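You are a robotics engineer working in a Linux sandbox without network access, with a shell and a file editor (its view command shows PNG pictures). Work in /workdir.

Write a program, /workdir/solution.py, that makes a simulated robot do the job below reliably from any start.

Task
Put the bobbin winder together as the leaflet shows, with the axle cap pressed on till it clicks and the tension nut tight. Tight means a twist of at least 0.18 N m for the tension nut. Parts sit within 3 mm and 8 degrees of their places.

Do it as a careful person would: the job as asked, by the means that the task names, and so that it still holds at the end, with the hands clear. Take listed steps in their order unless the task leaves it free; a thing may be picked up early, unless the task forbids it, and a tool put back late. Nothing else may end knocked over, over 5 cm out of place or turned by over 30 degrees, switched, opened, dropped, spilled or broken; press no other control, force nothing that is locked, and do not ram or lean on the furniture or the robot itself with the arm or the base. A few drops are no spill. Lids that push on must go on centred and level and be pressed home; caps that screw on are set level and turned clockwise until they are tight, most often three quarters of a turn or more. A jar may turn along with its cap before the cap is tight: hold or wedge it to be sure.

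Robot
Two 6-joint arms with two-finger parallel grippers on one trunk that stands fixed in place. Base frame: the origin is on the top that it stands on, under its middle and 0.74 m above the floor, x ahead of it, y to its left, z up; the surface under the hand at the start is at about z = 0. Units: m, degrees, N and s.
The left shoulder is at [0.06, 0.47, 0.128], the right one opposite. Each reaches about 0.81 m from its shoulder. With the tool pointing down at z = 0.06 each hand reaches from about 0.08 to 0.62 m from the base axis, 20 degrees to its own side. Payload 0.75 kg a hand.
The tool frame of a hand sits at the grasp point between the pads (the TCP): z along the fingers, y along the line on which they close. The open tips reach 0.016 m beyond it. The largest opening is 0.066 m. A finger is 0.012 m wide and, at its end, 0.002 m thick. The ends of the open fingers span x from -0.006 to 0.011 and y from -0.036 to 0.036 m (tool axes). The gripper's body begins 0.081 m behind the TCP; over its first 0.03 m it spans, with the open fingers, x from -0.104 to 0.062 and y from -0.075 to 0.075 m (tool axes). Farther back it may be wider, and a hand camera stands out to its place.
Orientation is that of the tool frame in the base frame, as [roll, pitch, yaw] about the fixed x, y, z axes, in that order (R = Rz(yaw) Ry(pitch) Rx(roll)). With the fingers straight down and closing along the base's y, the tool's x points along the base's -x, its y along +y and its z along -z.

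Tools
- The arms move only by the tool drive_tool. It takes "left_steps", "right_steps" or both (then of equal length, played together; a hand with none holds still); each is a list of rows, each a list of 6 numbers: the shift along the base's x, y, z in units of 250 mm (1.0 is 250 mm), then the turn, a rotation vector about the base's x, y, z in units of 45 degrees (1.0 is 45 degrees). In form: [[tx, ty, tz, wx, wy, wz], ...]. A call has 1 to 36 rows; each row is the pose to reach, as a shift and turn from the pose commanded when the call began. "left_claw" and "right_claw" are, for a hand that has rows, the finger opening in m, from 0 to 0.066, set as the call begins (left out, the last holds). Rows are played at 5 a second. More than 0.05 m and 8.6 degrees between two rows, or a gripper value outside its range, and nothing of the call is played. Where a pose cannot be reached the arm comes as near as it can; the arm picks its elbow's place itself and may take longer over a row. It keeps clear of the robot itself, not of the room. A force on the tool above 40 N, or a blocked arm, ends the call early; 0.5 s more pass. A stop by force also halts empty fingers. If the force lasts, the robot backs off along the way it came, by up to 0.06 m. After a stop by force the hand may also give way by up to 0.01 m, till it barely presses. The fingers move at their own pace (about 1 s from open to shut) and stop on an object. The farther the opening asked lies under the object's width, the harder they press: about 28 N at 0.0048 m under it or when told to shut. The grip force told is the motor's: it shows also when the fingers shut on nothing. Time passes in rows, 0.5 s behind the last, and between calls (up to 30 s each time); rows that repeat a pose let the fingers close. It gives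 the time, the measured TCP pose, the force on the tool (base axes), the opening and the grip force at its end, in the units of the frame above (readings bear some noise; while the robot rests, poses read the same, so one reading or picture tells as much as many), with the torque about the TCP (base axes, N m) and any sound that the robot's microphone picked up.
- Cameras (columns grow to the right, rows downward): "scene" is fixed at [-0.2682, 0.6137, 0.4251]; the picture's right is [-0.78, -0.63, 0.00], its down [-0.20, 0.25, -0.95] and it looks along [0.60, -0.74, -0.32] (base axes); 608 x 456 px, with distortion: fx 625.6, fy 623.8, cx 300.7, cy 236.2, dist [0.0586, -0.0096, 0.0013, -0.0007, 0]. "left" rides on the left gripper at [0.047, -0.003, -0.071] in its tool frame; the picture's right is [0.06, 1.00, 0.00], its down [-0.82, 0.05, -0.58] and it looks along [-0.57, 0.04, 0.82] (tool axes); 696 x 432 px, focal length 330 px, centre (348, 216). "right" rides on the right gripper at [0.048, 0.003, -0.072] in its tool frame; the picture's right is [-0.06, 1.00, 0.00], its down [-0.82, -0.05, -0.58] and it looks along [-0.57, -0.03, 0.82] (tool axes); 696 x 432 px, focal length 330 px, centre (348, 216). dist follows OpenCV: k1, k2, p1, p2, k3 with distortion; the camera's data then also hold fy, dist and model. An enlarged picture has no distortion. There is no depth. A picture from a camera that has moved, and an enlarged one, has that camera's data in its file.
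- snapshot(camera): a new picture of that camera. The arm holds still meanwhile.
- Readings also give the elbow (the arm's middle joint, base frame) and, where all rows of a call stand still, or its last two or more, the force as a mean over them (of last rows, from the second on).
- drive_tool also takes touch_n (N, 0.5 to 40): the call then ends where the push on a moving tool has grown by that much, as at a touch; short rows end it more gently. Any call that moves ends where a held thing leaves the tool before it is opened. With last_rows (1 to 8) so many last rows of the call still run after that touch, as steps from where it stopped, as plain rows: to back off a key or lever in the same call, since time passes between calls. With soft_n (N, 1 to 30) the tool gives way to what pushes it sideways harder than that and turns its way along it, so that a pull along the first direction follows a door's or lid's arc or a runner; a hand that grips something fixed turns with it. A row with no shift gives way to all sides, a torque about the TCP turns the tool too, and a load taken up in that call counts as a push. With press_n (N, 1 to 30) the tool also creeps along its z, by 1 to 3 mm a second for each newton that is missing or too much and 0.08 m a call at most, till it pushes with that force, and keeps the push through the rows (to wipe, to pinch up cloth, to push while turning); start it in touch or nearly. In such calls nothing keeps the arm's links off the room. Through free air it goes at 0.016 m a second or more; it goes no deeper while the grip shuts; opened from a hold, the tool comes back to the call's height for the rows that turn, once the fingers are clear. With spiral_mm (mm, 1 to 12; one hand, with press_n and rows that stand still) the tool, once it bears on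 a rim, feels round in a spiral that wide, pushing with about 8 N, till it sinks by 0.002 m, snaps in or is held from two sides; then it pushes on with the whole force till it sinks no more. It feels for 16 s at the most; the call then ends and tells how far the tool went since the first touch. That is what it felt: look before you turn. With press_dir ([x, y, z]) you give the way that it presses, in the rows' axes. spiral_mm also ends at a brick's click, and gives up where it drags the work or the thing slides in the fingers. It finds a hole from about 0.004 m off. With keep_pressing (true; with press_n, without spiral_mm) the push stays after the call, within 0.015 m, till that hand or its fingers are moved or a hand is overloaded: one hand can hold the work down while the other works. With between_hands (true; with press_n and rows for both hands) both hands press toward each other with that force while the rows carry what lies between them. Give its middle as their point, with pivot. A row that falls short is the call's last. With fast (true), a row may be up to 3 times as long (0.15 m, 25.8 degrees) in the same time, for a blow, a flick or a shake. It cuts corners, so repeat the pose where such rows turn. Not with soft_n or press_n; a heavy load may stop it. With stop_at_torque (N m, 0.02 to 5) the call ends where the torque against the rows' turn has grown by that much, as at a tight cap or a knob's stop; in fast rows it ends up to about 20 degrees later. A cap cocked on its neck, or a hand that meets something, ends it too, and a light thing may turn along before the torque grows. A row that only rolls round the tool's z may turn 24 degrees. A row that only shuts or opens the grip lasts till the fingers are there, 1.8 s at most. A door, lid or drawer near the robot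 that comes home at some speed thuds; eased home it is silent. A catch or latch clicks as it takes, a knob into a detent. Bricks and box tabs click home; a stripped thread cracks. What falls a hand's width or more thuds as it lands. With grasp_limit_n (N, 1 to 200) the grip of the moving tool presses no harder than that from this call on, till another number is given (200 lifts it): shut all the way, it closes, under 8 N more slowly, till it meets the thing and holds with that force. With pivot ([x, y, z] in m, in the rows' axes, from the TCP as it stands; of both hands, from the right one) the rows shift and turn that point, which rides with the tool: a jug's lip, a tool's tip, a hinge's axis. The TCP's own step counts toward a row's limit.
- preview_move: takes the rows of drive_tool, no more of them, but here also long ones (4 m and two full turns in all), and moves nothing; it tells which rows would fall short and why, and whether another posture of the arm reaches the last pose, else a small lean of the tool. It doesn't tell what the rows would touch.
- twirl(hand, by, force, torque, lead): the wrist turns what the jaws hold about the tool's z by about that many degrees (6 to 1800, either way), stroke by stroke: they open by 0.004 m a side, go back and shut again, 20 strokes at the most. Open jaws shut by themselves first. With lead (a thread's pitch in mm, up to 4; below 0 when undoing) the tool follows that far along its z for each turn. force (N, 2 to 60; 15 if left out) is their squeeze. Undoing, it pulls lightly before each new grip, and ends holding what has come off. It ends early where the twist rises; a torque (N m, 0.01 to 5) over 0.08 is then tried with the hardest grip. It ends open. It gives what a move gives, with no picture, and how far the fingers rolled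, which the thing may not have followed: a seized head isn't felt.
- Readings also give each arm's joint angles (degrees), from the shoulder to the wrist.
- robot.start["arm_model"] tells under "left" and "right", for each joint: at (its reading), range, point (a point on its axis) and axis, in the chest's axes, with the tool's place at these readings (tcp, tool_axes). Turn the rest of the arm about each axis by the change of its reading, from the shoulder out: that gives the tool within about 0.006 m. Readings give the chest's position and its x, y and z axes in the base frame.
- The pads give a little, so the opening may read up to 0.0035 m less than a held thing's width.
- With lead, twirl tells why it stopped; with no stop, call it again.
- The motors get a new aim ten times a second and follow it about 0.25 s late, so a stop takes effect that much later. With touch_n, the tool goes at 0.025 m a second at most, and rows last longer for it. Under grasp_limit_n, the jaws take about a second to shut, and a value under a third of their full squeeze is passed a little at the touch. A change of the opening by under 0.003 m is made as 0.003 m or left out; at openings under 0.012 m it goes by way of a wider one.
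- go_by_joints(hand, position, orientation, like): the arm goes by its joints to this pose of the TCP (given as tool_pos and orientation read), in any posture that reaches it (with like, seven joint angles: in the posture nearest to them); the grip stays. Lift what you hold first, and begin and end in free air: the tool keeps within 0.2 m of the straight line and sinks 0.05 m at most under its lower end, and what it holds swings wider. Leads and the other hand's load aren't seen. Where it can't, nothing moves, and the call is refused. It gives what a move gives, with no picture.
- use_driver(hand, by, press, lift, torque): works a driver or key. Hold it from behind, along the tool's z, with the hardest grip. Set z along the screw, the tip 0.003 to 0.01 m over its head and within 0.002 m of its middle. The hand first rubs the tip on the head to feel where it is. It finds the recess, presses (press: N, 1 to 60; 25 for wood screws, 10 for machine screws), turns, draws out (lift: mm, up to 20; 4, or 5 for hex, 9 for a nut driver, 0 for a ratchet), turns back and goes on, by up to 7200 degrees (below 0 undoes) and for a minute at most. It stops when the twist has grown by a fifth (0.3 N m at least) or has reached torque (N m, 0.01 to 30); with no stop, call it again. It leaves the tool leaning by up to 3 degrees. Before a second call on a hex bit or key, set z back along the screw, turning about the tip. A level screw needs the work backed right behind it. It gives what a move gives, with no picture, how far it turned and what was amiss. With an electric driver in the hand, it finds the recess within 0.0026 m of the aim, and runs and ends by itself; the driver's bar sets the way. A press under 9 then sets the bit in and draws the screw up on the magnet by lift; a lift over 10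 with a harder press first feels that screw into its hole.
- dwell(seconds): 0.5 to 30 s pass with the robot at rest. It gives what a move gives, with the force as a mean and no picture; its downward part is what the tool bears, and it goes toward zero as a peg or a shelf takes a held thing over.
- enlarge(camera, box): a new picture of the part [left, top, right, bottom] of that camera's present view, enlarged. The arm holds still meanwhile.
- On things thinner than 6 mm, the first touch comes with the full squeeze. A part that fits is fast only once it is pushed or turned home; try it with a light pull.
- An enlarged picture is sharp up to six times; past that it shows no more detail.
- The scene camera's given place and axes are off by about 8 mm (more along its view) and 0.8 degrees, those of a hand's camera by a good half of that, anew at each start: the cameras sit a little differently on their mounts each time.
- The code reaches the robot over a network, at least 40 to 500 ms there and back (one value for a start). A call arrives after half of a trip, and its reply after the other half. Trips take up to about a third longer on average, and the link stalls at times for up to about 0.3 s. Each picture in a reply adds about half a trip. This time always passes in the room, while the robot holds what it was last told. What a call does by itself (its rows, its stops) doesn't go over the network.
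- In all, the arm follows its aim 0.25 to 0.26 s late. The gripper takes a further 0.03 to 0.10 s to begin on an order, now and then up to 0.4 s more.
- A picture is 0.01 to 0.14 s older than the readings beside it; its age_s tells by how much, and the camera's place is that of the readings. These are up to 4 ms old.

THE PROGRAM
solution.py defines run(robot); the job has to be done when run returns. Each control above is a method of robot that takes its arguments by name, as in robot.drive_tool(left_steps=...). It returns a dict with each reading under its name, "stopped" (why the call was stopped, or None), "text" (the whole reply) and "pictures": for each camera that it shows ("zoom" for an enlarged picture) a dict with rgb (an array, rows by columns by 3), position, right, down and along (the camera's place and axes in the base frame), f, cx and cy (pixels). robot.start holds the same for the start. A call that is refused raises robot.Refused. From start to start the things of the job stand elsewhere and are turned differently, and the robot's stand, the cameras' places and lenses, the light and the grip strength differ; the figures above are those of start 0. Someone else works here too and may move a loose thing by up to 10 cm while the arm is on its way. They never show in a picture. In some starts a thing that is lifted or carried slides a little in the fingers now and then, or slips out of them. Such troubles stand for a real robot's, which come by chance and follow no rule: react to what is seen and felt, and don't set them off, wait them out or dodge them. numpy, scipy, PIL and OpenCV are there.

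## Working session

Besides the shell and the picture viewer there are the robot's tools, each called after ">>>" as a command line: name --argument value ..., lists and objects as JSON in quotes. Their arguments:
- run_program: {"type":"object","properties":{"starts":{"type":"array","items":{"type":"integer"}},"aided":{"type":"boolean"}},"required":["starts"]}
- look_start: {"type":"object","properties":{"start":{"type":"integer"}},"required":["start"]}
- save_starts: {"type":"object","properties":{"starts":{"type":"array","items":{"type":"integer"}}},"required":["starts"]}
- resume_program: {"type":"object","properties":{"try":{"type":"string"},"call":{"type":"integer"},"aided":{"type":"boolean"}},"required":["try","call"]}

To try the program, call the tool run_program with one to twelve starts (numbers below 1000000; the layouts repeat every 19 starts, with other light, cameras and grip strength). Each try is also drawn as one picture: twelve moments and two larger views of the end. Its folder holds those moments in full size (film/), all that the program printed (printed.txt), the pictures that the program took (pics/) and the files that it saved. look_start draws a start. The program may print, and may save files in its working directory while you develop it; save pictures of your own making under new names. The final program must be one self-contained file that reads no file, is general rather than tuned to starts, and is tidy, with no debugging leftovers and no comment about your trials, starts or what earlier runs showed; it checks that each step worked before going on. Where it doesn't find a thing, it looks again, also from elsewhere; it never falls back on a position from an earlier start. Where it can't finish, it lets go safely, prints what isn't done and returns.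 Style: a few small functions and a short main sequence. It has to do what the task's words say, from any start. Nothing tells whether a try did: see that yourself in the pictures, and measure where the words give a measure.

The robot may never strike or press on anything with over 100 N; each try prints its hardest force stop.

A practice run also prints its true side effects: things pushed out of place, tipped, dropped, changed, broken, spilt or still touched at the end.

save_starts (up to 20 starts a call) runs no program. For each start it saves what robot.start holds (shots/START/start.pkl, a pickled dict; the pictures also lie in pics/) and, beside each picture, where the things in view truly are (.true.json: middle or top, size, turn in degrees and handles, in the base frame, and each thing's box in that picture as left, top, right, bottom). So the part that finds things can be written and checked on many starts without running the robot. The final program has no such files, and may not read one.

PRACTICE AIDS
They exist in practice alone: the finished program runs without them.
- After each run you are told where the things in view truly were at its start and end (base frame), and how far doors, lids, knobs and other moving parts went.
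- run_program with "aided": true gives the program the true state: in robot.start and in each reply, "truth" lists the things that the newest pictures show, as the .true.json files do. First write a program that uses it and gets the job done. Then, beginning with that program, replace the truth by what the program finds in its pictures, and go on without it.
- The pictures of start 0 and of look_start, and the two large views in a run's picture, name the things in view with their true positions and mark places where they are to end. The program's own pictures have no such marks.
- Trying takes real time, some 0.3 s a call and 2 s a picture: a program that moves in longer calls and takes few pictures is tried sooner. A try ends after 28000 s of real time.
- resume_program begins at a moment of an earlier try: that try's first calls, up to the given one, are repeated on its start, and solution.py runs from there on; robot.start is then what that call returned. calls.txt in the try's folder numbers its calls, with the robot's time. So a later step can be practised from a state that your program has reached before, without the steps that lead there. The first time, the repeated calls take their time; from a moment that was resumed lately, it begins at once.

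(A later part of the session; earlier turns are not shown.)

```bash
cd /workdir && sed -n 1,620p solution.py
```

```text
"""Puts the bobbin winder together in the order of its leaflet.

The hand cameras measure the fingers, the winder base and each part by fitting their outlines to
the edges in a picture. Lengths are in m unless they are multiplied by MM, angles in degrees unless
they are joint angles. A pose is a 4 x 4 matrix in the robot's base frame.
"""
from collections import namedtuple
from contextlib import suppress
from dataclasses import dataclass, replace
from functools import cached_property, lru_cache, partial
from itertools import chain, cycle, groupby, islice, product

import cv2
import numpy as np
from scipy.ndimage import binary_erosion, gaussian_filter1d, maximum_filter
from scipy.optimize import least_squares
from scipy.spatial.transform import Rotation

MM = 0.001
X, Y, Z = np.eye(3)


# ---------------------------------------------------------------- poses

def unit(v):
    return v / np.maximum(np.linalg.norm(v, axis=-1, keepdims=True), 1e-12)


def frame(rotation=np.eye(3), position=(0, 0, 0)):
    pose = np.eye(4)
    pose[:3, :3], pose[:3, 3] = rotation, position
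    return pose


def frame_along(axes, position):
    """The pose with these x, y and z axes, made exactly square."""
    return frame(Rotation.from_matrix(np.transpose(axes)).as_matrix(), position)


def inverse(pose):
    return frame(pose[:3, :3].T, -pose[:3, 3] @ pose[:3, :3])


def carry(pose, points):
    return np.asarray(points) @ pose[:3, :3].T + pose[:3, 3]


def shifted(pose, by):
    return frame(pose[:3, :3], pose[:3, 3] + by)


def spin(rotvec):
    """The rotation matrix of a rotation vector in radians."""
    return cv2.Rodrigues(np.asarray(rotvec, float))[0]


def turn(axis, degrees):
    return spin(np.radians(degrees) * axis)


def turn_onto(a, b):
    """The least rotation that takes the direction a to the direction b."""
    axis = np.cross(a, b)
    return spin(unit(axis) * np.arctan2(np.linalg.norm(axis), a @ b))


def turned(pose, rotation, about):
    return frame(rotation @ pose[:3, :3], about + rotation @ (pose[:3, 3] - about))


def difference(a, b):
    """Shift and rotation vector that lead from pose a to pose b."""
    return np.r_[b[:3, 3] - a[:3, 3], Rotation.from_matrix(b[:3, :3] @ a[:3, :3].T).as_rotvec()]


def moved(pose, by):
    return frame(spin(by[3:]) @ pose[:3, :3], pose[:3, 3] + by[:3])


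def angle(a, b):
    return np.degrees(np.arccos(np.clip(unit(a) @ unit(b), -1, 1)))


def heading(v):
    return np.degrees(np.arctan2(v[1], v[0]))


def wrapped(degrees):
    return (degrees + 180) % 360 - 180


def upright(pose):
    return frame(turn_onto(pose[:3, 2], Z) @ pose[:3, :3], pose[:3, 3])


def spun(pose, yaw):
    return pose @ frame(turn(Z, yaw))


def pointing_down(yaw=0.0, lean=0.0):
    """Tool axes: the hand camera faces along yaw, and lean tips the fingers back toward it."""
    return turn(Z, yaw) @ turn(Y, lean) @ np.diag([-1.0, 1.0, -1.0])


# ---------------------------------------------------------------- the things of the job

Pin = namedtuple("Pin", "foot radius top collar seat")


@dataclass(eq=False)
class Part:
    """A turned part. Its frame is in the middle of its underside, which ends at the height seat.

    rings are its edges (radius, height) and drums its solid lengths (radius, bottom, top). The
    fingers take it where it has this width, round the height grip and with their tips not below tips.
    play is how far above its seat it stays till it is fastened.
    tints are the colours that it may have beside the grey board: how much redder, yellower and lighter.
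    """
    name: str
    pin: Pin
    rings: np.ndarray
    drums: np.ndarray
    tints: list
    radius: float
    height: float
    seat: float
    width: float
    grip: float
    tips: float
    play: float = 0.0

    @property
    def size(self):
        """How far it reaches from its middle."""
        return np.hypot(self.radius, self.height / 2)


def pin_in_mm(x, y, *sizes):
    return Pin(np.array([x, y, 0]) * MM, *np.multiply(sizes, MM))


def part_in_mm(name, pin, tints, rings, drums, **sizes):
    rings, drums = np.multiply(rings, MM), np.multiply(drums, MM)
    return Part(name, pin, rings, drums, tints, *rings.max(0), **{key: size * MM for key, size in sizes.items()})


RED, GREEN, ORANGE = [(0.63, 0.02, -0.18)], [(-0.35, 0.39, -0.19)], [(0.48, 0.4, -0.28)]
BLACK, STEEL = [(0, 0, -0.33), (0.2, 0.24, -0.33)], [(0.04, 0.03, 0.1)]
BRASS = [(0.23, 0.84, -0.15), (0.12, 0.6, 0.1), (0, 0.2, 0.25), (0.15, 0.42, -0.28)]

# The winder base's frame is in the middle of its plate's top, x toward the axle.
PLATE, PLATE_ROUNDING, PLATE_TOP = np.array([220, 124, 20]) * MM, 3 * MM, 26 * MM
BOARD = np.array([330, 600, 6]) * MM
AXLE = pin_in_mm(52, 0, 5, 44.8, 11, 3.9)
STUB = pin_in_mm(-6, 0, 3, 23.6, 7, 3.9)
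STUD = pin_in_mm(-62, -32, 3, 42.5, 8, 18)
SPOOL_PIN = pin_in_mm(-78, 32, 3, 52.8, 0, 0)
SHAFT = pin_in_mm(-6, 0, 2.8, 45, 8, 30)
PINS = (AXLE, STUB, STUD, SPOOL_PIN)

SPINDLE = part_in_mm(
    "tyred spindle", STUB, BLACK, seat=4, width=16, grip=21, tips=15,
    rings=[(4, 0), (7.6, 0), (12.5, 1.5), (12.5, 10.5), (8, 12), (8, 25.5), (7.5, 26), (2.8, 26), (2.8, 40), (1.8, 41)],
    drums=[(12.5, 1.5, 10.5), (8, 12, 25.5), (2.8, 26, 40)])
WHEEL = part_in_mm(
    "crank wheel", AXLE, RED, seat=4, width=26, grip=22, tips=14,
    rings=[(45, 1), (45, 11), (44, 12), (39, 12), (37, 9), (13, 9), (13, 29.3), (5.25, 29.3)],
    drums=[(45, 1, 9), (13, 9, 29.3)])
HANDLE = part_in_mm(
    "crank handle", None, None, seat=0, width=14, grip=0, tips=0,
    rings=[(7, 12), (7, 39.5), (4.5, 42)], drums=[(7, 12, 39.5)])
HANDLE_FOOT = 34 * MM * X
CAP = part_in_mm(
    "axle cap", AXLE, BLACK, seat=35, width=22, grip=8, tips=2, play=1,
    rings=[(6.7, 0), (11, 0), (11, 13), (8, 16)], drums=[(11, 0, 13), (8, 13, 16)])
DISC = part_in_mm(
    "tension disc", STUD, STEEL, seat=18, width=30, grip=2, tips=-6,
    rings=[(15, 0.5), (15, 3.5), (14.5, 4), (4.3, 4)], drums=[(15, 0.5, 3.5)])
UPPER_DISC = replace(DISC, name="second tension disc", seat=DISC.seat + DISC.height)
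NUT = part_in_mm(
    "tension nut", STUD, BRASS, seat=26, width=26, grip=9.5, tips=2, play=6.5,
    rings=[(4.1, 0), (8, 0), (12.8, 5), (12, 15), (4.1, 15)], drums=[(8, 0, 5), (12.8, 5, 14)])
BOBBIN = part_in_mm(
    "bobbin", SHAFT, BRASS, seat=30, width=20.4, grip=6, tips=-5,
    rings=[(3.15, 0), (10.2, 0), (10.2, 0.8), (10.2, 11.2), (10.2, 12), (3.15, 12)],
    drums=[(10.2, 0, 0.8), (4.1, 0.8, 11.2), (10.2, 11.2, 12)])
FELT = part_in_mm(
    "spool felt", SPOOL_PIN, GREEN, seat=0, width=40, grip=2.5, tips=-5.5,
    rings=[(20, 0.5), (20, 4.5), (19.5, 5), (4.6, 5), (3.6, 4)], drums=[(20, 0.5, 4.5)])
SPOOL = part_in_mm(
    "thread spool", SPOOL_PIN, ORANGE, seat=5, width=31, grip=47, tips=38,
    rings=[(3.6, 0), (15.6, 0), (15.6, 3), (14.7, 3), (15.6, 53), (15.6, 56), (3.6, 56)],
    drums=[(15.6, 0, 3), (14.7, 3, 53), (15.6, 53, 56)])
PARTS = (SPINDLE, WHEEL, CAP, DISC, UPPER_DISC, NUT, BOBBIN, FELT, SPOOL)
REVERSIBLE = (DISC, UPPER_DISC, BOBBIN, FELT, SPOOL)

# A finger in the tool frame, y counted from its inner face: what it covers in a picture, and its
# edges there (from, to, the way out, samples).
TIP, TIP_HALF_WIDTH = np.array([3, 0, 16]) * MM, 4.8 * MM
FINGER_COVER = np.array([(7.8, 0, 16), (7.8, 1.6, 16), (15.8, 19, -24), (15.8, 300, -24), (-28, 300, -55),
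                         (-28, 7, -55), (-1.8, 0, 15.5)]) * MM
FINGER_EDGES = (((7.8, 1.6, 16), (11.8, 10.25, -3.8), (0, 1, 1), 16),
                ((-1.8, -0.1, 15.5), (-12.5, 2.9, -13.8), (0, -1, 0), 18),
                ((7.8, 0.05, 16), (-1.8, -0.1, 15.5), (0, -1, 1), 12),
                ((7.8, 0.05, 16), (7.8, 1.6, 16), (1, 0, 1), 2))


# ---------------------------------------------------------------- pictures

def camera_pose(picture):
    return frame_along([picture["right"], picture["down"], picture["along"]], picture["position"])


class View:
    """A picture with its camera and, for a hand camera, the pose and opening of that hand."""

    def __init__(self, picture, camera, tool=None, gap=0.0):
        self.rgb, self.camera, self.tool, self.gap = picture["rgb"], camera, tool, gap
        self.eye, self.f = camera[:3, 3], picture["f"]
        self.middle = np.array([picture["cx"], picture["cy"]]) - 0.5
        self.size = np.array(self.rgb.shape[1::-1])
        if "dist" in picture:
            lens = np.array([[self.f, 0, self.middle[0]], [0, picture["fy"], self.middle[1]], [0, 0, 1]])
            pinhole = np.array([[self.f, 0, self.middle[0]], [0, self.f, self.middle[1]], [0, 0, 1]])
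            self.rgb = cv2.undistort(self.rgb, lens, np.asarray(picture["dist"], float), None, pinhole)

    def place(self, tool, mount):
        self.tool, self.camera, self.eye = tool, tool @ mount, carry(tool, mount[:3, 3])

    def depth(self, points):
        return np.maximum((points - self.eye) @ self.camera[:3, 2], 2 * MM)

    def pixels(self, points):
        across = (points - self.eye) @ self.camera[:3, :2]
        return self.middle + self.f * across / self.depth(points)[..., None]

    def on_level(self, pixels, height):
        """Where the rays through these pixels meet a level plane."""
        rays = (np.asarray(pixels) - self.middle) / self.f @ self.camera[:3, :2].T + self.camera[:3, 2]
        return self.eye + rays * (height - self.eye[2]) / np.minimum(rays[..., 2:], -0.01)

    @cached_property
    def colour(self):
        return cv2.GaussianBlur(self.rgb.astype(np.float32), (0, 0), 0.7)

    @cached_property
    def teal(self):
        red, green = self.colour[..., 0], self.colour[..., 1]
        return (green - red) / (cv2.GaussianBlur(green, (0, 0), 6) + 30)

    @cached_property
    def dark(self):
        return 0.5 / (1 + (self.colour.mean(2) / 75) ** 3)

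    def channel(self, kind):
        return self.dark if kind == DARK_INSIDE else self.teal

    @cached_property
    def blind(self):
        """The pixels at the picture's border and on the fingers."""
        free = np.ones(self.rgb.shape[:2], np.uint8)
        for side in (1, -1) if self.tool is not None else ():
            corners = (FINGER_COVER + self.gap / 2 * Y) * [1, side, 1]
            cv2.fillPoly(free, [self.pixels(carry(self.tool, corners)).astype(np.int32)], 0)
        blind = cv2.distanceTransform(free, cv2.DIST_L2, 3) < self.f * 0.009
        blind[:4] = blind[-4:] = blind[:, :4] = blind[:, -4:] = True
        return blind

    def shows(self, points):
        column, row = np.moveaxis(np.clip(self.pixels(points), 0, self.size - 1).astype(int), -1, 0)
        return ~self.blind[row, column]


def sample(image, pixels):
    pixels = np.asarray(pixels, np.float32)
    return cv2.remap(image, pixels[..., 0], pixels[..., 1], cv2.INTER_LINEAR, borderMode=cv2.BORDER_REPLICATE)


# ---------------------------------------------------------------- outlines
# An outline is an array with one row for each sample of an edge: its point, its tangent, the way
# out of the shape and what to look for there.

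ANY_EDGE, TEAL_INSIDE, TEAL_OUTSIDE, DARK_INSIDE = 0, 1, -1, 2


def samples(points, tangents, outward, kind):
    return np.hstack([*np.broadcast_arrays(points, tangents, outward), np.full((len(points), 1), kind)])


def circle(middle, radius, count, kind=ANY_EDGE):
    angles = (np.arange(count) + 0.5) * 2 * np.pi / count
    outward = np.stack([np.cos(angles), np.sin(angles), 0 * angles], 1)
    return samples(middle + radius * outward, np.cross(Z, outward), outward, kind)


def flank(a, b, radius, eye, toward, count, kind=ANY_EDGE):
    """One side of the silhouette of a rod from a to b."""
    along = unit(b - a)
    to_eye = eye - a - along * ((eye - a) @ along)
    across = unit(np.cross(along, to_eye))
    share = min(radius / np.linalg.norm(to_eye), 1.0)
    outward = unit(to_eye) * share + across * np.sign(across @ toward) * np.sqrt(1 - share ** 2)
    points = a + np.outer((np.arange(count) + 0.5) / count, b - a)
    return samples(points + radius * outward, along, outward, kind)


def behind(points, eye, drums):
    """Which points upright drums (x, y, radius, bottom, top) hide from the eye."""
    rays, hidden = eye - points, np.zeros(len(points), bool)
    rise = np.where(abs(rays[:, 2]) < 1e-9, 1e-9, rays[:, 2])
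    for x, y, radius, bottom, top in drums:
        ends = np.sort([(bottom - points[:, 2]) / rise, (top - points[:, 2]) / rise], axis=0)
        first, last = np.maximum(ends[0], 0), np.minimum(ends[1], 1)
        offsets = points[:, :2] - [x, y]
        nearest = np.clip(-(offsets * rays[:, :2]).sum(1) / ((rays[:, :2] ** 2).sum(1) + 1e-12), first, last)
        hidden |= (last > first) & (np.linalg.norm(offsets + nearest[:, None] * rays[:, :2], axis=1) < radius)
    return hidden


def part_outline(part, eye):
    rows = [circle(height * Z, radius, int(np.clip(radius / MM * 5, 20, 100))) for radius, height in part.rings]
    for radius, bottom, top in part.drums:
        count = int((top - bottom) / (1.6 * MM))
        if count >= 3 and np.linalg.norm(eye[:2]) > 1.3 * radius:
            rows += [flank(bottom * Z, top * Z, radius, eye, side * np.cross(Z, eye), count) for side in (1, -1)]
    rows = np.vstack(rows)
    solid = [(0, 0, radius - 0.15 * MM, bottom + 0.1 * MM, top - 0.1 * MM) for radius, bottom, top in part.drums]
    return rows[~behind(rows[:, :3], eye, solid)]


def base_outline(eye, fitted=()):
    """The rim of the plate and the bright faces of its pins where they show against it."""
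    rows, half = [], PLATE[:2] / 2 - PLATE_ROUNDING
    for k, (out, along) in enumerate(((X, Y), (Y, X))):
        for side in (1, -1):
            middle, reach = side * half[k] * out - PLATE_ROUNDING * Z, (half[1 - k] - 4 * MM) * along
            if side * eye[k] < half[k] + 2 * PLATE_ROUNDING:
                rows.append(flank(middle - reach, middle + reach, PLATE_ROUNDING, eye, side * out + Z,
                                  (36, 60)[k], TEAL_INSIDE))
    pins = [(*pin.foot[:2], pin.radius + MM, 0, pin.top - 3 * MM) for pin in PINS]
    parts = [(*part.pin.foot[:2], part.radius + 2 * MM, 0, part.seat + part.height + 4 * MM) for part in fitted]
    faces = np.vstack([circle(pin.foot + (pin.top - MM) * Z, pin.radius, 20, TEAL_OUTSIDE) for pin in PINS]
                      + [circle(pin.foot + pin.seat * Z, pin.collar, 44, TEAL_OUTSIDE) for pin in PINS if pin.collar])
    backdrop = eye + (faces[:, :3] - eye) * eye[2] / (eye[2] - faces[:, 2:3])
    rows = np.vstack(rows + [faces[(abs(backdrop[:, :2]) < PLATE[:2] / 2).all(1) & ~behind(backdrop, eye, parts)]])
    return rows[~behind(rows[:, :3], eye, pins + parts)]


def board_outline(eye):
    corners = np.array([(1, 1, 1), (-1, 1, 1), (-1, -1, 1), (1, -1, 1)]) * BOARD / 2
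    return np.vstack([samples(np.linspace(a, b, 40), unit(b - a), np.cross(unit(b - a), Z), TEAL_INSIDE)
                      for a, b in zip(corners, np.roll(corners, -1, 0))])


def finger_outline(gap):
    rows = []
    for a, b, outward, count in FINGER_EDGES:
        points = (a + np.outer((np.arange(count) + 0.5) / count, np.subtract(b, a))) * MM + gap / 2 * Y
        rows += [samples(points * mirror, unit(np.subtract(b, a)) * mirror, np.multiply(outward, mirror), DARK_INSIDE)
                 for mirror in ([1, 1, 1], [1, -1, 1])]
    return np.vstack(rows)


# ---------------------------------------------------------------- fitting outlines to pictures

Fit = namedtuple("Fit", "pose share least_share count spread")
NO_FIT = Fit(np.eye(4), 0.0, 0.0, 0, np.eye(6))


def placed_outline(view, outline, pose, hidden=None):
    """The samples that the view shows: their points, their normals in the picture and their kinds."""
    rows = outline(carry(inverse(pose), view.eye))
    points = carry(pose, rows[:, :3])
    shown = view.shows(points)
    if hidden:
        shown &= ~hidden(view, points)
    rows, points = rows[shown], points[shown]
    pixels = view.pixels(points)
    tangents, outward = (view.pixels(points + 1e-4 * rows[:, k:k + 3] @ pose[:3, :3].T) - pixels for k in (3, 6))
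    normals = unit(tangents[:, ::-1] * [-1, 1])
    return points, normals * np.where((normals * outward).sum(1) < 0, -1, 1)[:, None], rows[:, 9]


def nearest_edges(view, points, normals, kinds, reach):
    """Pixels of the best edge along each normal, and which samples found one."""
    pixels = view.pixels(points)
    limits = np.maximum(reach * view.f / view.depth(points), 2.0)[:, None]
    steps = np.arange(-np.ceil(limits.max()) - 3, np.ceil(limits.max()) + 3.1, 0.5)
    lines = pixels[:, None] + steps[:, None] * normals[:, None]
    beside = (normals[:, ::-1] * [-1, 1])[:, None]

    def slopes(image):
        return 2 * gaussian_filter1d(sum(sample(image, lines + k * beside) for k in (-1.5, 0, 1.5)) / 3, 1.6, 1, 1)

    if kinds.any():
        strength = -slopes(view.channel(kinds[0])) * np.sign(kinds)[:, None] / 0.009
    else:
        strength = np.linalg.norm(slopes(view.colour), axis=2) / 2.2
    peaks = (strength >= np.roll(strength, 1, 1)) & (strength > np.roll(strength, -1, 1))
    peaks &= (strength > 1) & (abs(steps) <= limits)
    best = np.clip((peaks * np.sqrt(abs(strength)) * np.exp(-0.5 * (steps / limits) ** 2)).argmax(1), 1, len(steps) - 2)
    a, b, c = (strength[np.arange(len(best)), best + k] for k in (-1, 0, 1))
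    offsets = steps[best] + np.clip(0.25 * (a - c) / np.minimum(a - 2 * b + c, -1e-9), -0.25, 0.25)
    return pixels + offsets[:, None] * normals, peaks.any(1)


def misfits(view, pose, local, normals, edges):
    """How far samples lie from their edges, the derivative by the pose, and the noise, all in m."""
    points = carry(pose, local)
    pixels, scale = view.pixels(points), view.depth(points) / view.f
    by_shift = np.c_[normals, -((pixels - view.middle) * normals).sum(1) / view.f] @ view.camera[:3, :3].T
    return (((pixels - edges) * normals).sum(1) * scale, np.c_[by_shift, np.cross(points - pose[:3, 3], by_shift)],
            np.hypot(0.3 * scale, 0.05 * MM))


def fit(views, outline, pose, reaches, guess, shift, tilt, hidden=None):
    """Draws the pose onto the edges, looking for them within each reach (mm) in turn.

    shift and tilt tell how far the guess may be off. The fit holds the pose, the share of the samples
    that lie on an edge, that share in the weakest direction (where a dozen more samples are reckoned
    as missing, so that a few don't count for much), their count and the pose's covariance.
    """
    prior = np.diag(np.r_[shift * np.ones(3), np.radians(tilt) * np.ones(3)] ** -2.0)
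    for reach in np.multiply(reaches, MM):
        matches, shown = [], 1e-6 * np.eye(2)
        for view in views:
            points, normals, kinds = placed_outline(view, outline, pose, hidden)
            if len(points):
                edges, found = nearest_edges(view, points, normals, kinds, reach)
                matches.append((view, carry(inverse(pose), points[found]), normals[found], edges[found]))
                shown += normals.T @ normals
        if not matches:
            return NO_FIT._replace(pose=pose)
        for _ in range(4):
            errors, slopes, noise = map(np.concatenate, zip(*(misfits(m[0], pose, *m[1:]) for m in matches)))
            width = np.maximum(reach / 4, 1.5 * noise)
            weights = 1 / (1 + (errors / width) ** 2) ** 2 / (2 * width) ** 2
            stiffness = (slopes.T * weights) @ slopes + prior
            pull = prior @ difference(pose, guess) - slopes.T @ (weights * errors)
            pose = moved(pose, np.linalg.solve(stiffness, pull))
    on_edge = np.vstack([normals for _, _, normals, _ in matches])[abs(errors) < 2.5 * noise]
    least_share = np.linalg.eigvals(np.linalg.solve(shown + 12 * np.eye(2), on_edge.T @ on_edge)).real.min()
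    return Fit(pose, len(on_edge) / np.trace(shown), least_share, len(on_edge), np.linalg.inv(stiffness))


def merit(found):
    return found.count * found.share ** 0.5


def best_of(fits):
    return max(fits, key=merit, default=NO_FIT)


@lru_cache(4)
def edge_field(view, kind, blur):
    """The slope of the channel in which edges of this kind show; for any edge, the colours' structure tensor."""
    if kind:
        image = cv2.GaussianBlur(view.channel(kind), (0, 0), blur)
        field = np.dstack([cv2.Sobel(image, -1, *d) / 8 for d in ((1, 0), (0, 1))])
    else:
        gx, gy = (cv2.Sobel(np.log(view.colour + 20), -1, *d) / 8 for d in ((1, 0), (0, 1)))
        field = cv2.GaussianBlur(np.dstack([(gx * gx).sum(2), (gx * gy).sum(2), (gy * gy).sum(2)]), (0, 0), blur)
    return field * ~view.blind[..., None]


def edge_support(view, points, normals, kinds, shifts, step):
    """For each shift of the samples, how well edges run along them (0 to 1)."""
    blur = max(round(1.2 * step * view.f / view.depth(points).mean()) / 2, 0.8)
    field = edge_field(view, kinds[0], blur)
    scores, (nx, ny) = [], normals.T.astype(np.float32)
    for some in np.array_split(shifts, len(shifts) // 4000 + 1):
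        values = np.moveaxis(sample(field, view.pixels(points + some[:, None])), -1, 0)
        if kinds.any():
            gx, gy = values
            strength = (-(gx * nx + gy * ny) * np.sign(kinds) - abs(gx * ny - gy * nx)) * blur / 0.03
        else:
            xx, xy, yy = values
            across = np.maximum(xx * nx * nx + 2 * xy * nx * ny + yy * ny * ny, 0)
            strength = (np.sqrt(across) - np.sqrt(np.maximum(xx + yy - across, 0))) * np.sqrt(blur) / 0.05
        strength = np.maximum(strength, 0)
        scores.append((strength / (1 + strength)).mean(1))
    return np.concatenate(scores)


def search(view, outline, pose, span, rise, step, hidden=None, keep=3):
    """The poses with the most edge support, within span beside the given one and rise along the ray."""
    points, normals, kinds = placed_outline(view, outline, pose, hidden)
    if len(points) < 10:
        return []
    ray = unit(pose[:3, 3] - view.eye)
    beside = unit(np.cross(view.camera[:3, 1], ray))
    counts = int(span / step), int(span / step), int(rise / (5 * step))
    grid = np.stack(np.meshgrid(*(np.arange(-n, n + 1) for n in counts), indexing="ij"), -1)
    shifts = grid @ (step * np.array([beside, np.cross(ray, beside), 5 * ray]))
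    every = slice(None, None, max(1, len(points) // 70))
    scores = edge_support(view, points[every], normals[every], kinds[every], shifts.reshape(-1, 3), step)
    scores = scores.reshape(grid.shape[:3])
    peaks = scores == maximum_filter(scores, (5, 5, 9))
    return [shifted(pose, shift) for shift in shifts[peaks][np.argsort(-scores[peaks])[:keep]]]


def fit_fingers(view, tool, gap):
    rows = finger_outline(gap)
    return best_of(fit([view], lambda eye: rows, pose, (3, 2, 1, 0.6, 0.6), pose, 0.02, 0.4)
                   for pose in search(view, lambda eye: rows, tool, 0.016, 0.028, 0.0008))


def fit_base(views, guess, shift, tilt, fitted=(), hidden=None):
    """The winder base, near a guess that is off by about that shift and tilt."""
    outline = partial(base_outline, fitted=fitted)
    starts, reaches = [guess], (3, 2, 1, 0.6, 0.6)
    if np.max(shift) > 3 * MM:
        starts += search(views[0], outline, guess, 2.5 * shift, 2 * shift, 0.003, hidden, keep=2)
        reaches = (8, 6, 4) + reaches
    return best_of(fit(views, outline, start, reaches, guess, shift, tilt, hidden) for start in starts)


def find_base(view, fitted=(), hidden=None):
    """The winder base, looked for all round the biggest teal patch."""
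    grid = np.stack(np.meshgrid(np.arange(0, 0.6, 0.004), np.arange(-0.4, 0.4, 0.004), [PLATE_TOP]), -1)[:, :, 0]
    teal = (sample(view.teal, view.pixels(grid)) > 0.12) & view.shows(grid)
    count, patches, stats, _ = cv2.connectedComponentsWithStats(cv2.erode(teal.astype(np.uint8), np.ones((5, 5))))
    if count < 2 or stats[1:, cv2.CC_STAT_AREA].max() < 250:
        return NO_FIT
    middle = grid[patches == 1 + stats[1:, cv2.CC_STAT_AREA].argmax()].mean(0)
    guesses = (frame(turn(Z, yaw), middle) for yaw in range(0, 360, 10))
    found = best_of(fit_base([view], guess, 0.02, 5.0, fitted, hidden) for guess in guesses)
    return best_of(fit_base([view], spun(found.pose, yaw), 0.01, 5.0, fitted, hidden) for yaw in (0, 180))


def find_board(views, base):
    """The board on which the winder base stands."""
    guess = frame(position=base[:3, 3] * [1, 1, 0])
    poses = [pose for view in views for pose in search(view, board_outline, guess, 0.16, 0, 0.005)]
    return best_of(fit(views, board_outline, start, (30, 20, 12, 8, 4), start, (0.1, 0.1, MM), (0.1, 0.1, 10))
                   for start in (frame(position=pose[:3, 3] * [1, 1, 0]) for pose in poses))


def find_handle(view, wheel):
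    """The wheel's pose, turned till its x points at the wooden handle, which is yellower than the wheel."""
    yaws = np.arange(0, 360, 2)
    poses = [spun(wheel, yaw) for yaw in yaws]
    points = np.array([carry(pose, HANDLE_FOOT + np.outer(np.linspace(0.014, 0.04, 10), Z)) for pose in poses])
    red, green, blue = np.moveaxis(sample(view.colour, view.pixels(points)), -1, 0)
    wooden = np.clip((green - blue) / (red + 20), 0, 0.2) * view.shows(points)
    return poses[gaussian_filter1d(wooden @ np.linspace(2, 1, 10), 3, mode="wrap").argmax()]


def fit_part(view, part, guess, shift, tilt, hidden=None):
    """A part, near a guess that is off by about that shift (one figure, or one for each axis) and tilt."""
    outline, step = partial(part_outline, part), max(part.radius / 22, 0.8 * MM)

    def fitted(start):
        return fit([view], outline, start, (2, 1.5, 1, 0.6, 0.4), guess, shift, tilt, hidden)

    starts = [guess] + search(view, outline, guess, 2.5 * np.max(shift), 2 * np.min(shift), step, hidden)
    found = best_of(map(fitted, starts))
    ray = unit(found.pose[:3, 3] - view.eye)
    return best_of([found] + [fitted(shifted(found.pose, k * MM * ray)) for k in (-8, -4, 4, 8)])


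def resting(part, rotation, point):
    """The part turned so, with its middle over the point and its lowest edge at the point's height."""
    (radii, heights), axis = part.rings.T, rotation[:, 2]
    lowest = (heights * axis[2] - radii * np.hypot(*axis[:2])).min()
    return frame(rotation, point - axis * [1, 1, 0] * part.height / 2 - lowest * Z)


def ways_to_lie(view, part, point, hidden):
    """Fits of a part near this point of the table: the best one upright and the best few turned any way."""
    outline, span, fits = partial(part_outline, part), 6 * MM + part.size / 2, []
    around, reaches = max(16, part.size / MM * 0.9), np.geomspace(span / MM / 3, 1.5, 5)
    for tilt in np.arange(0, 46 if part is WHEEL else 113 if part in REVERSIBLE else 181, 22.5):
        for yaw in np.linspace(0, 360, int(around * np.sin(np.radians(tilt)) + 1), endpoint=False):
            guess = resting(part, turn(Z, yaw) @ turn(Y, tilt), point + 3 * MM * Z)
            fits += [fit([view], outline, start, reaches, start, 8 * MM, 15.0, hidden)
                     for start in search(view, outline, guess, span, 0, span / 10, hidden, keep=3 if tilt == 0 else 1)]
        if tilt == 0:
            standing, fits = best_of(fit_part(view, part, found.pose, 4 * MM, 4.0, hidden) for found in fits), []
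            if standing.share > 0.72:
                break
    lying = [fit_part(view, part, found.pose, 3 * MM, 8.0, hidden) for found in sorted(fits, key=merit)[-5:]]
    return [standing] + lying


# ---------------------------------------------------------------- the arms

JOINTS = [0, 1, 3, 4, 5, 6]
PLAY = np.radians([0.22, 0.62, 0.4, 0.12, 0.08, 0.28])  # how far each joint trails its aim
LEAST_MOVE = np.radians(0.08)
SWING = np.radians([-20, 76.3])  # the first joint's room between the wall and the trunk
LEAST_BEND = np.radians(10)  # a straighter wrist flips round
LONGEST_REACH = 0.588  # from shoulder to wrist
ELBOW_ROOM = 0.03  # how far an elbow may swing out beyond its shoulder, toward the wall
OPEN = 0.066


class Trouble(Exception):
    """A step did not work out."""


def turn_between(axis, a, b):
    """The turn about the axis, in radians, that brings a nearest to b."""
    return np.arctan2(axis @ np.cross(a, b), a @ b - (a @ axis) * (b @ axis))


class Chain:
    """The kinematics of an arm, from the model that the robot gives."""

    def __init__(self, model, chest):
        self.rest, self.limits = np.radians(model["at"])[JOINTS], np.radians(np.add(model["range"], [2, -2]))[JOINTS]
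        self.limits[0], self.limits[4, 0] = SWING, LEAST_BEND
        self.points, self.axes = carry(chest, model["point"])[JOINTS], unit(np.array(model["axis"])[JOINTS])
        self.tool = frame_along(model["tool_axes"], carry(chest, model["tcp"]))
        self.shoulder, self.elbow, self.wrist = self.points[[1, 2, 4]]
        self.wrist_in_tool = carry(inverse(self.tool), self.wrist)

    def link(self, joints, count):
        """How the link behind so many joints has moved from its rest."""
        motion = np.eye(4)
```

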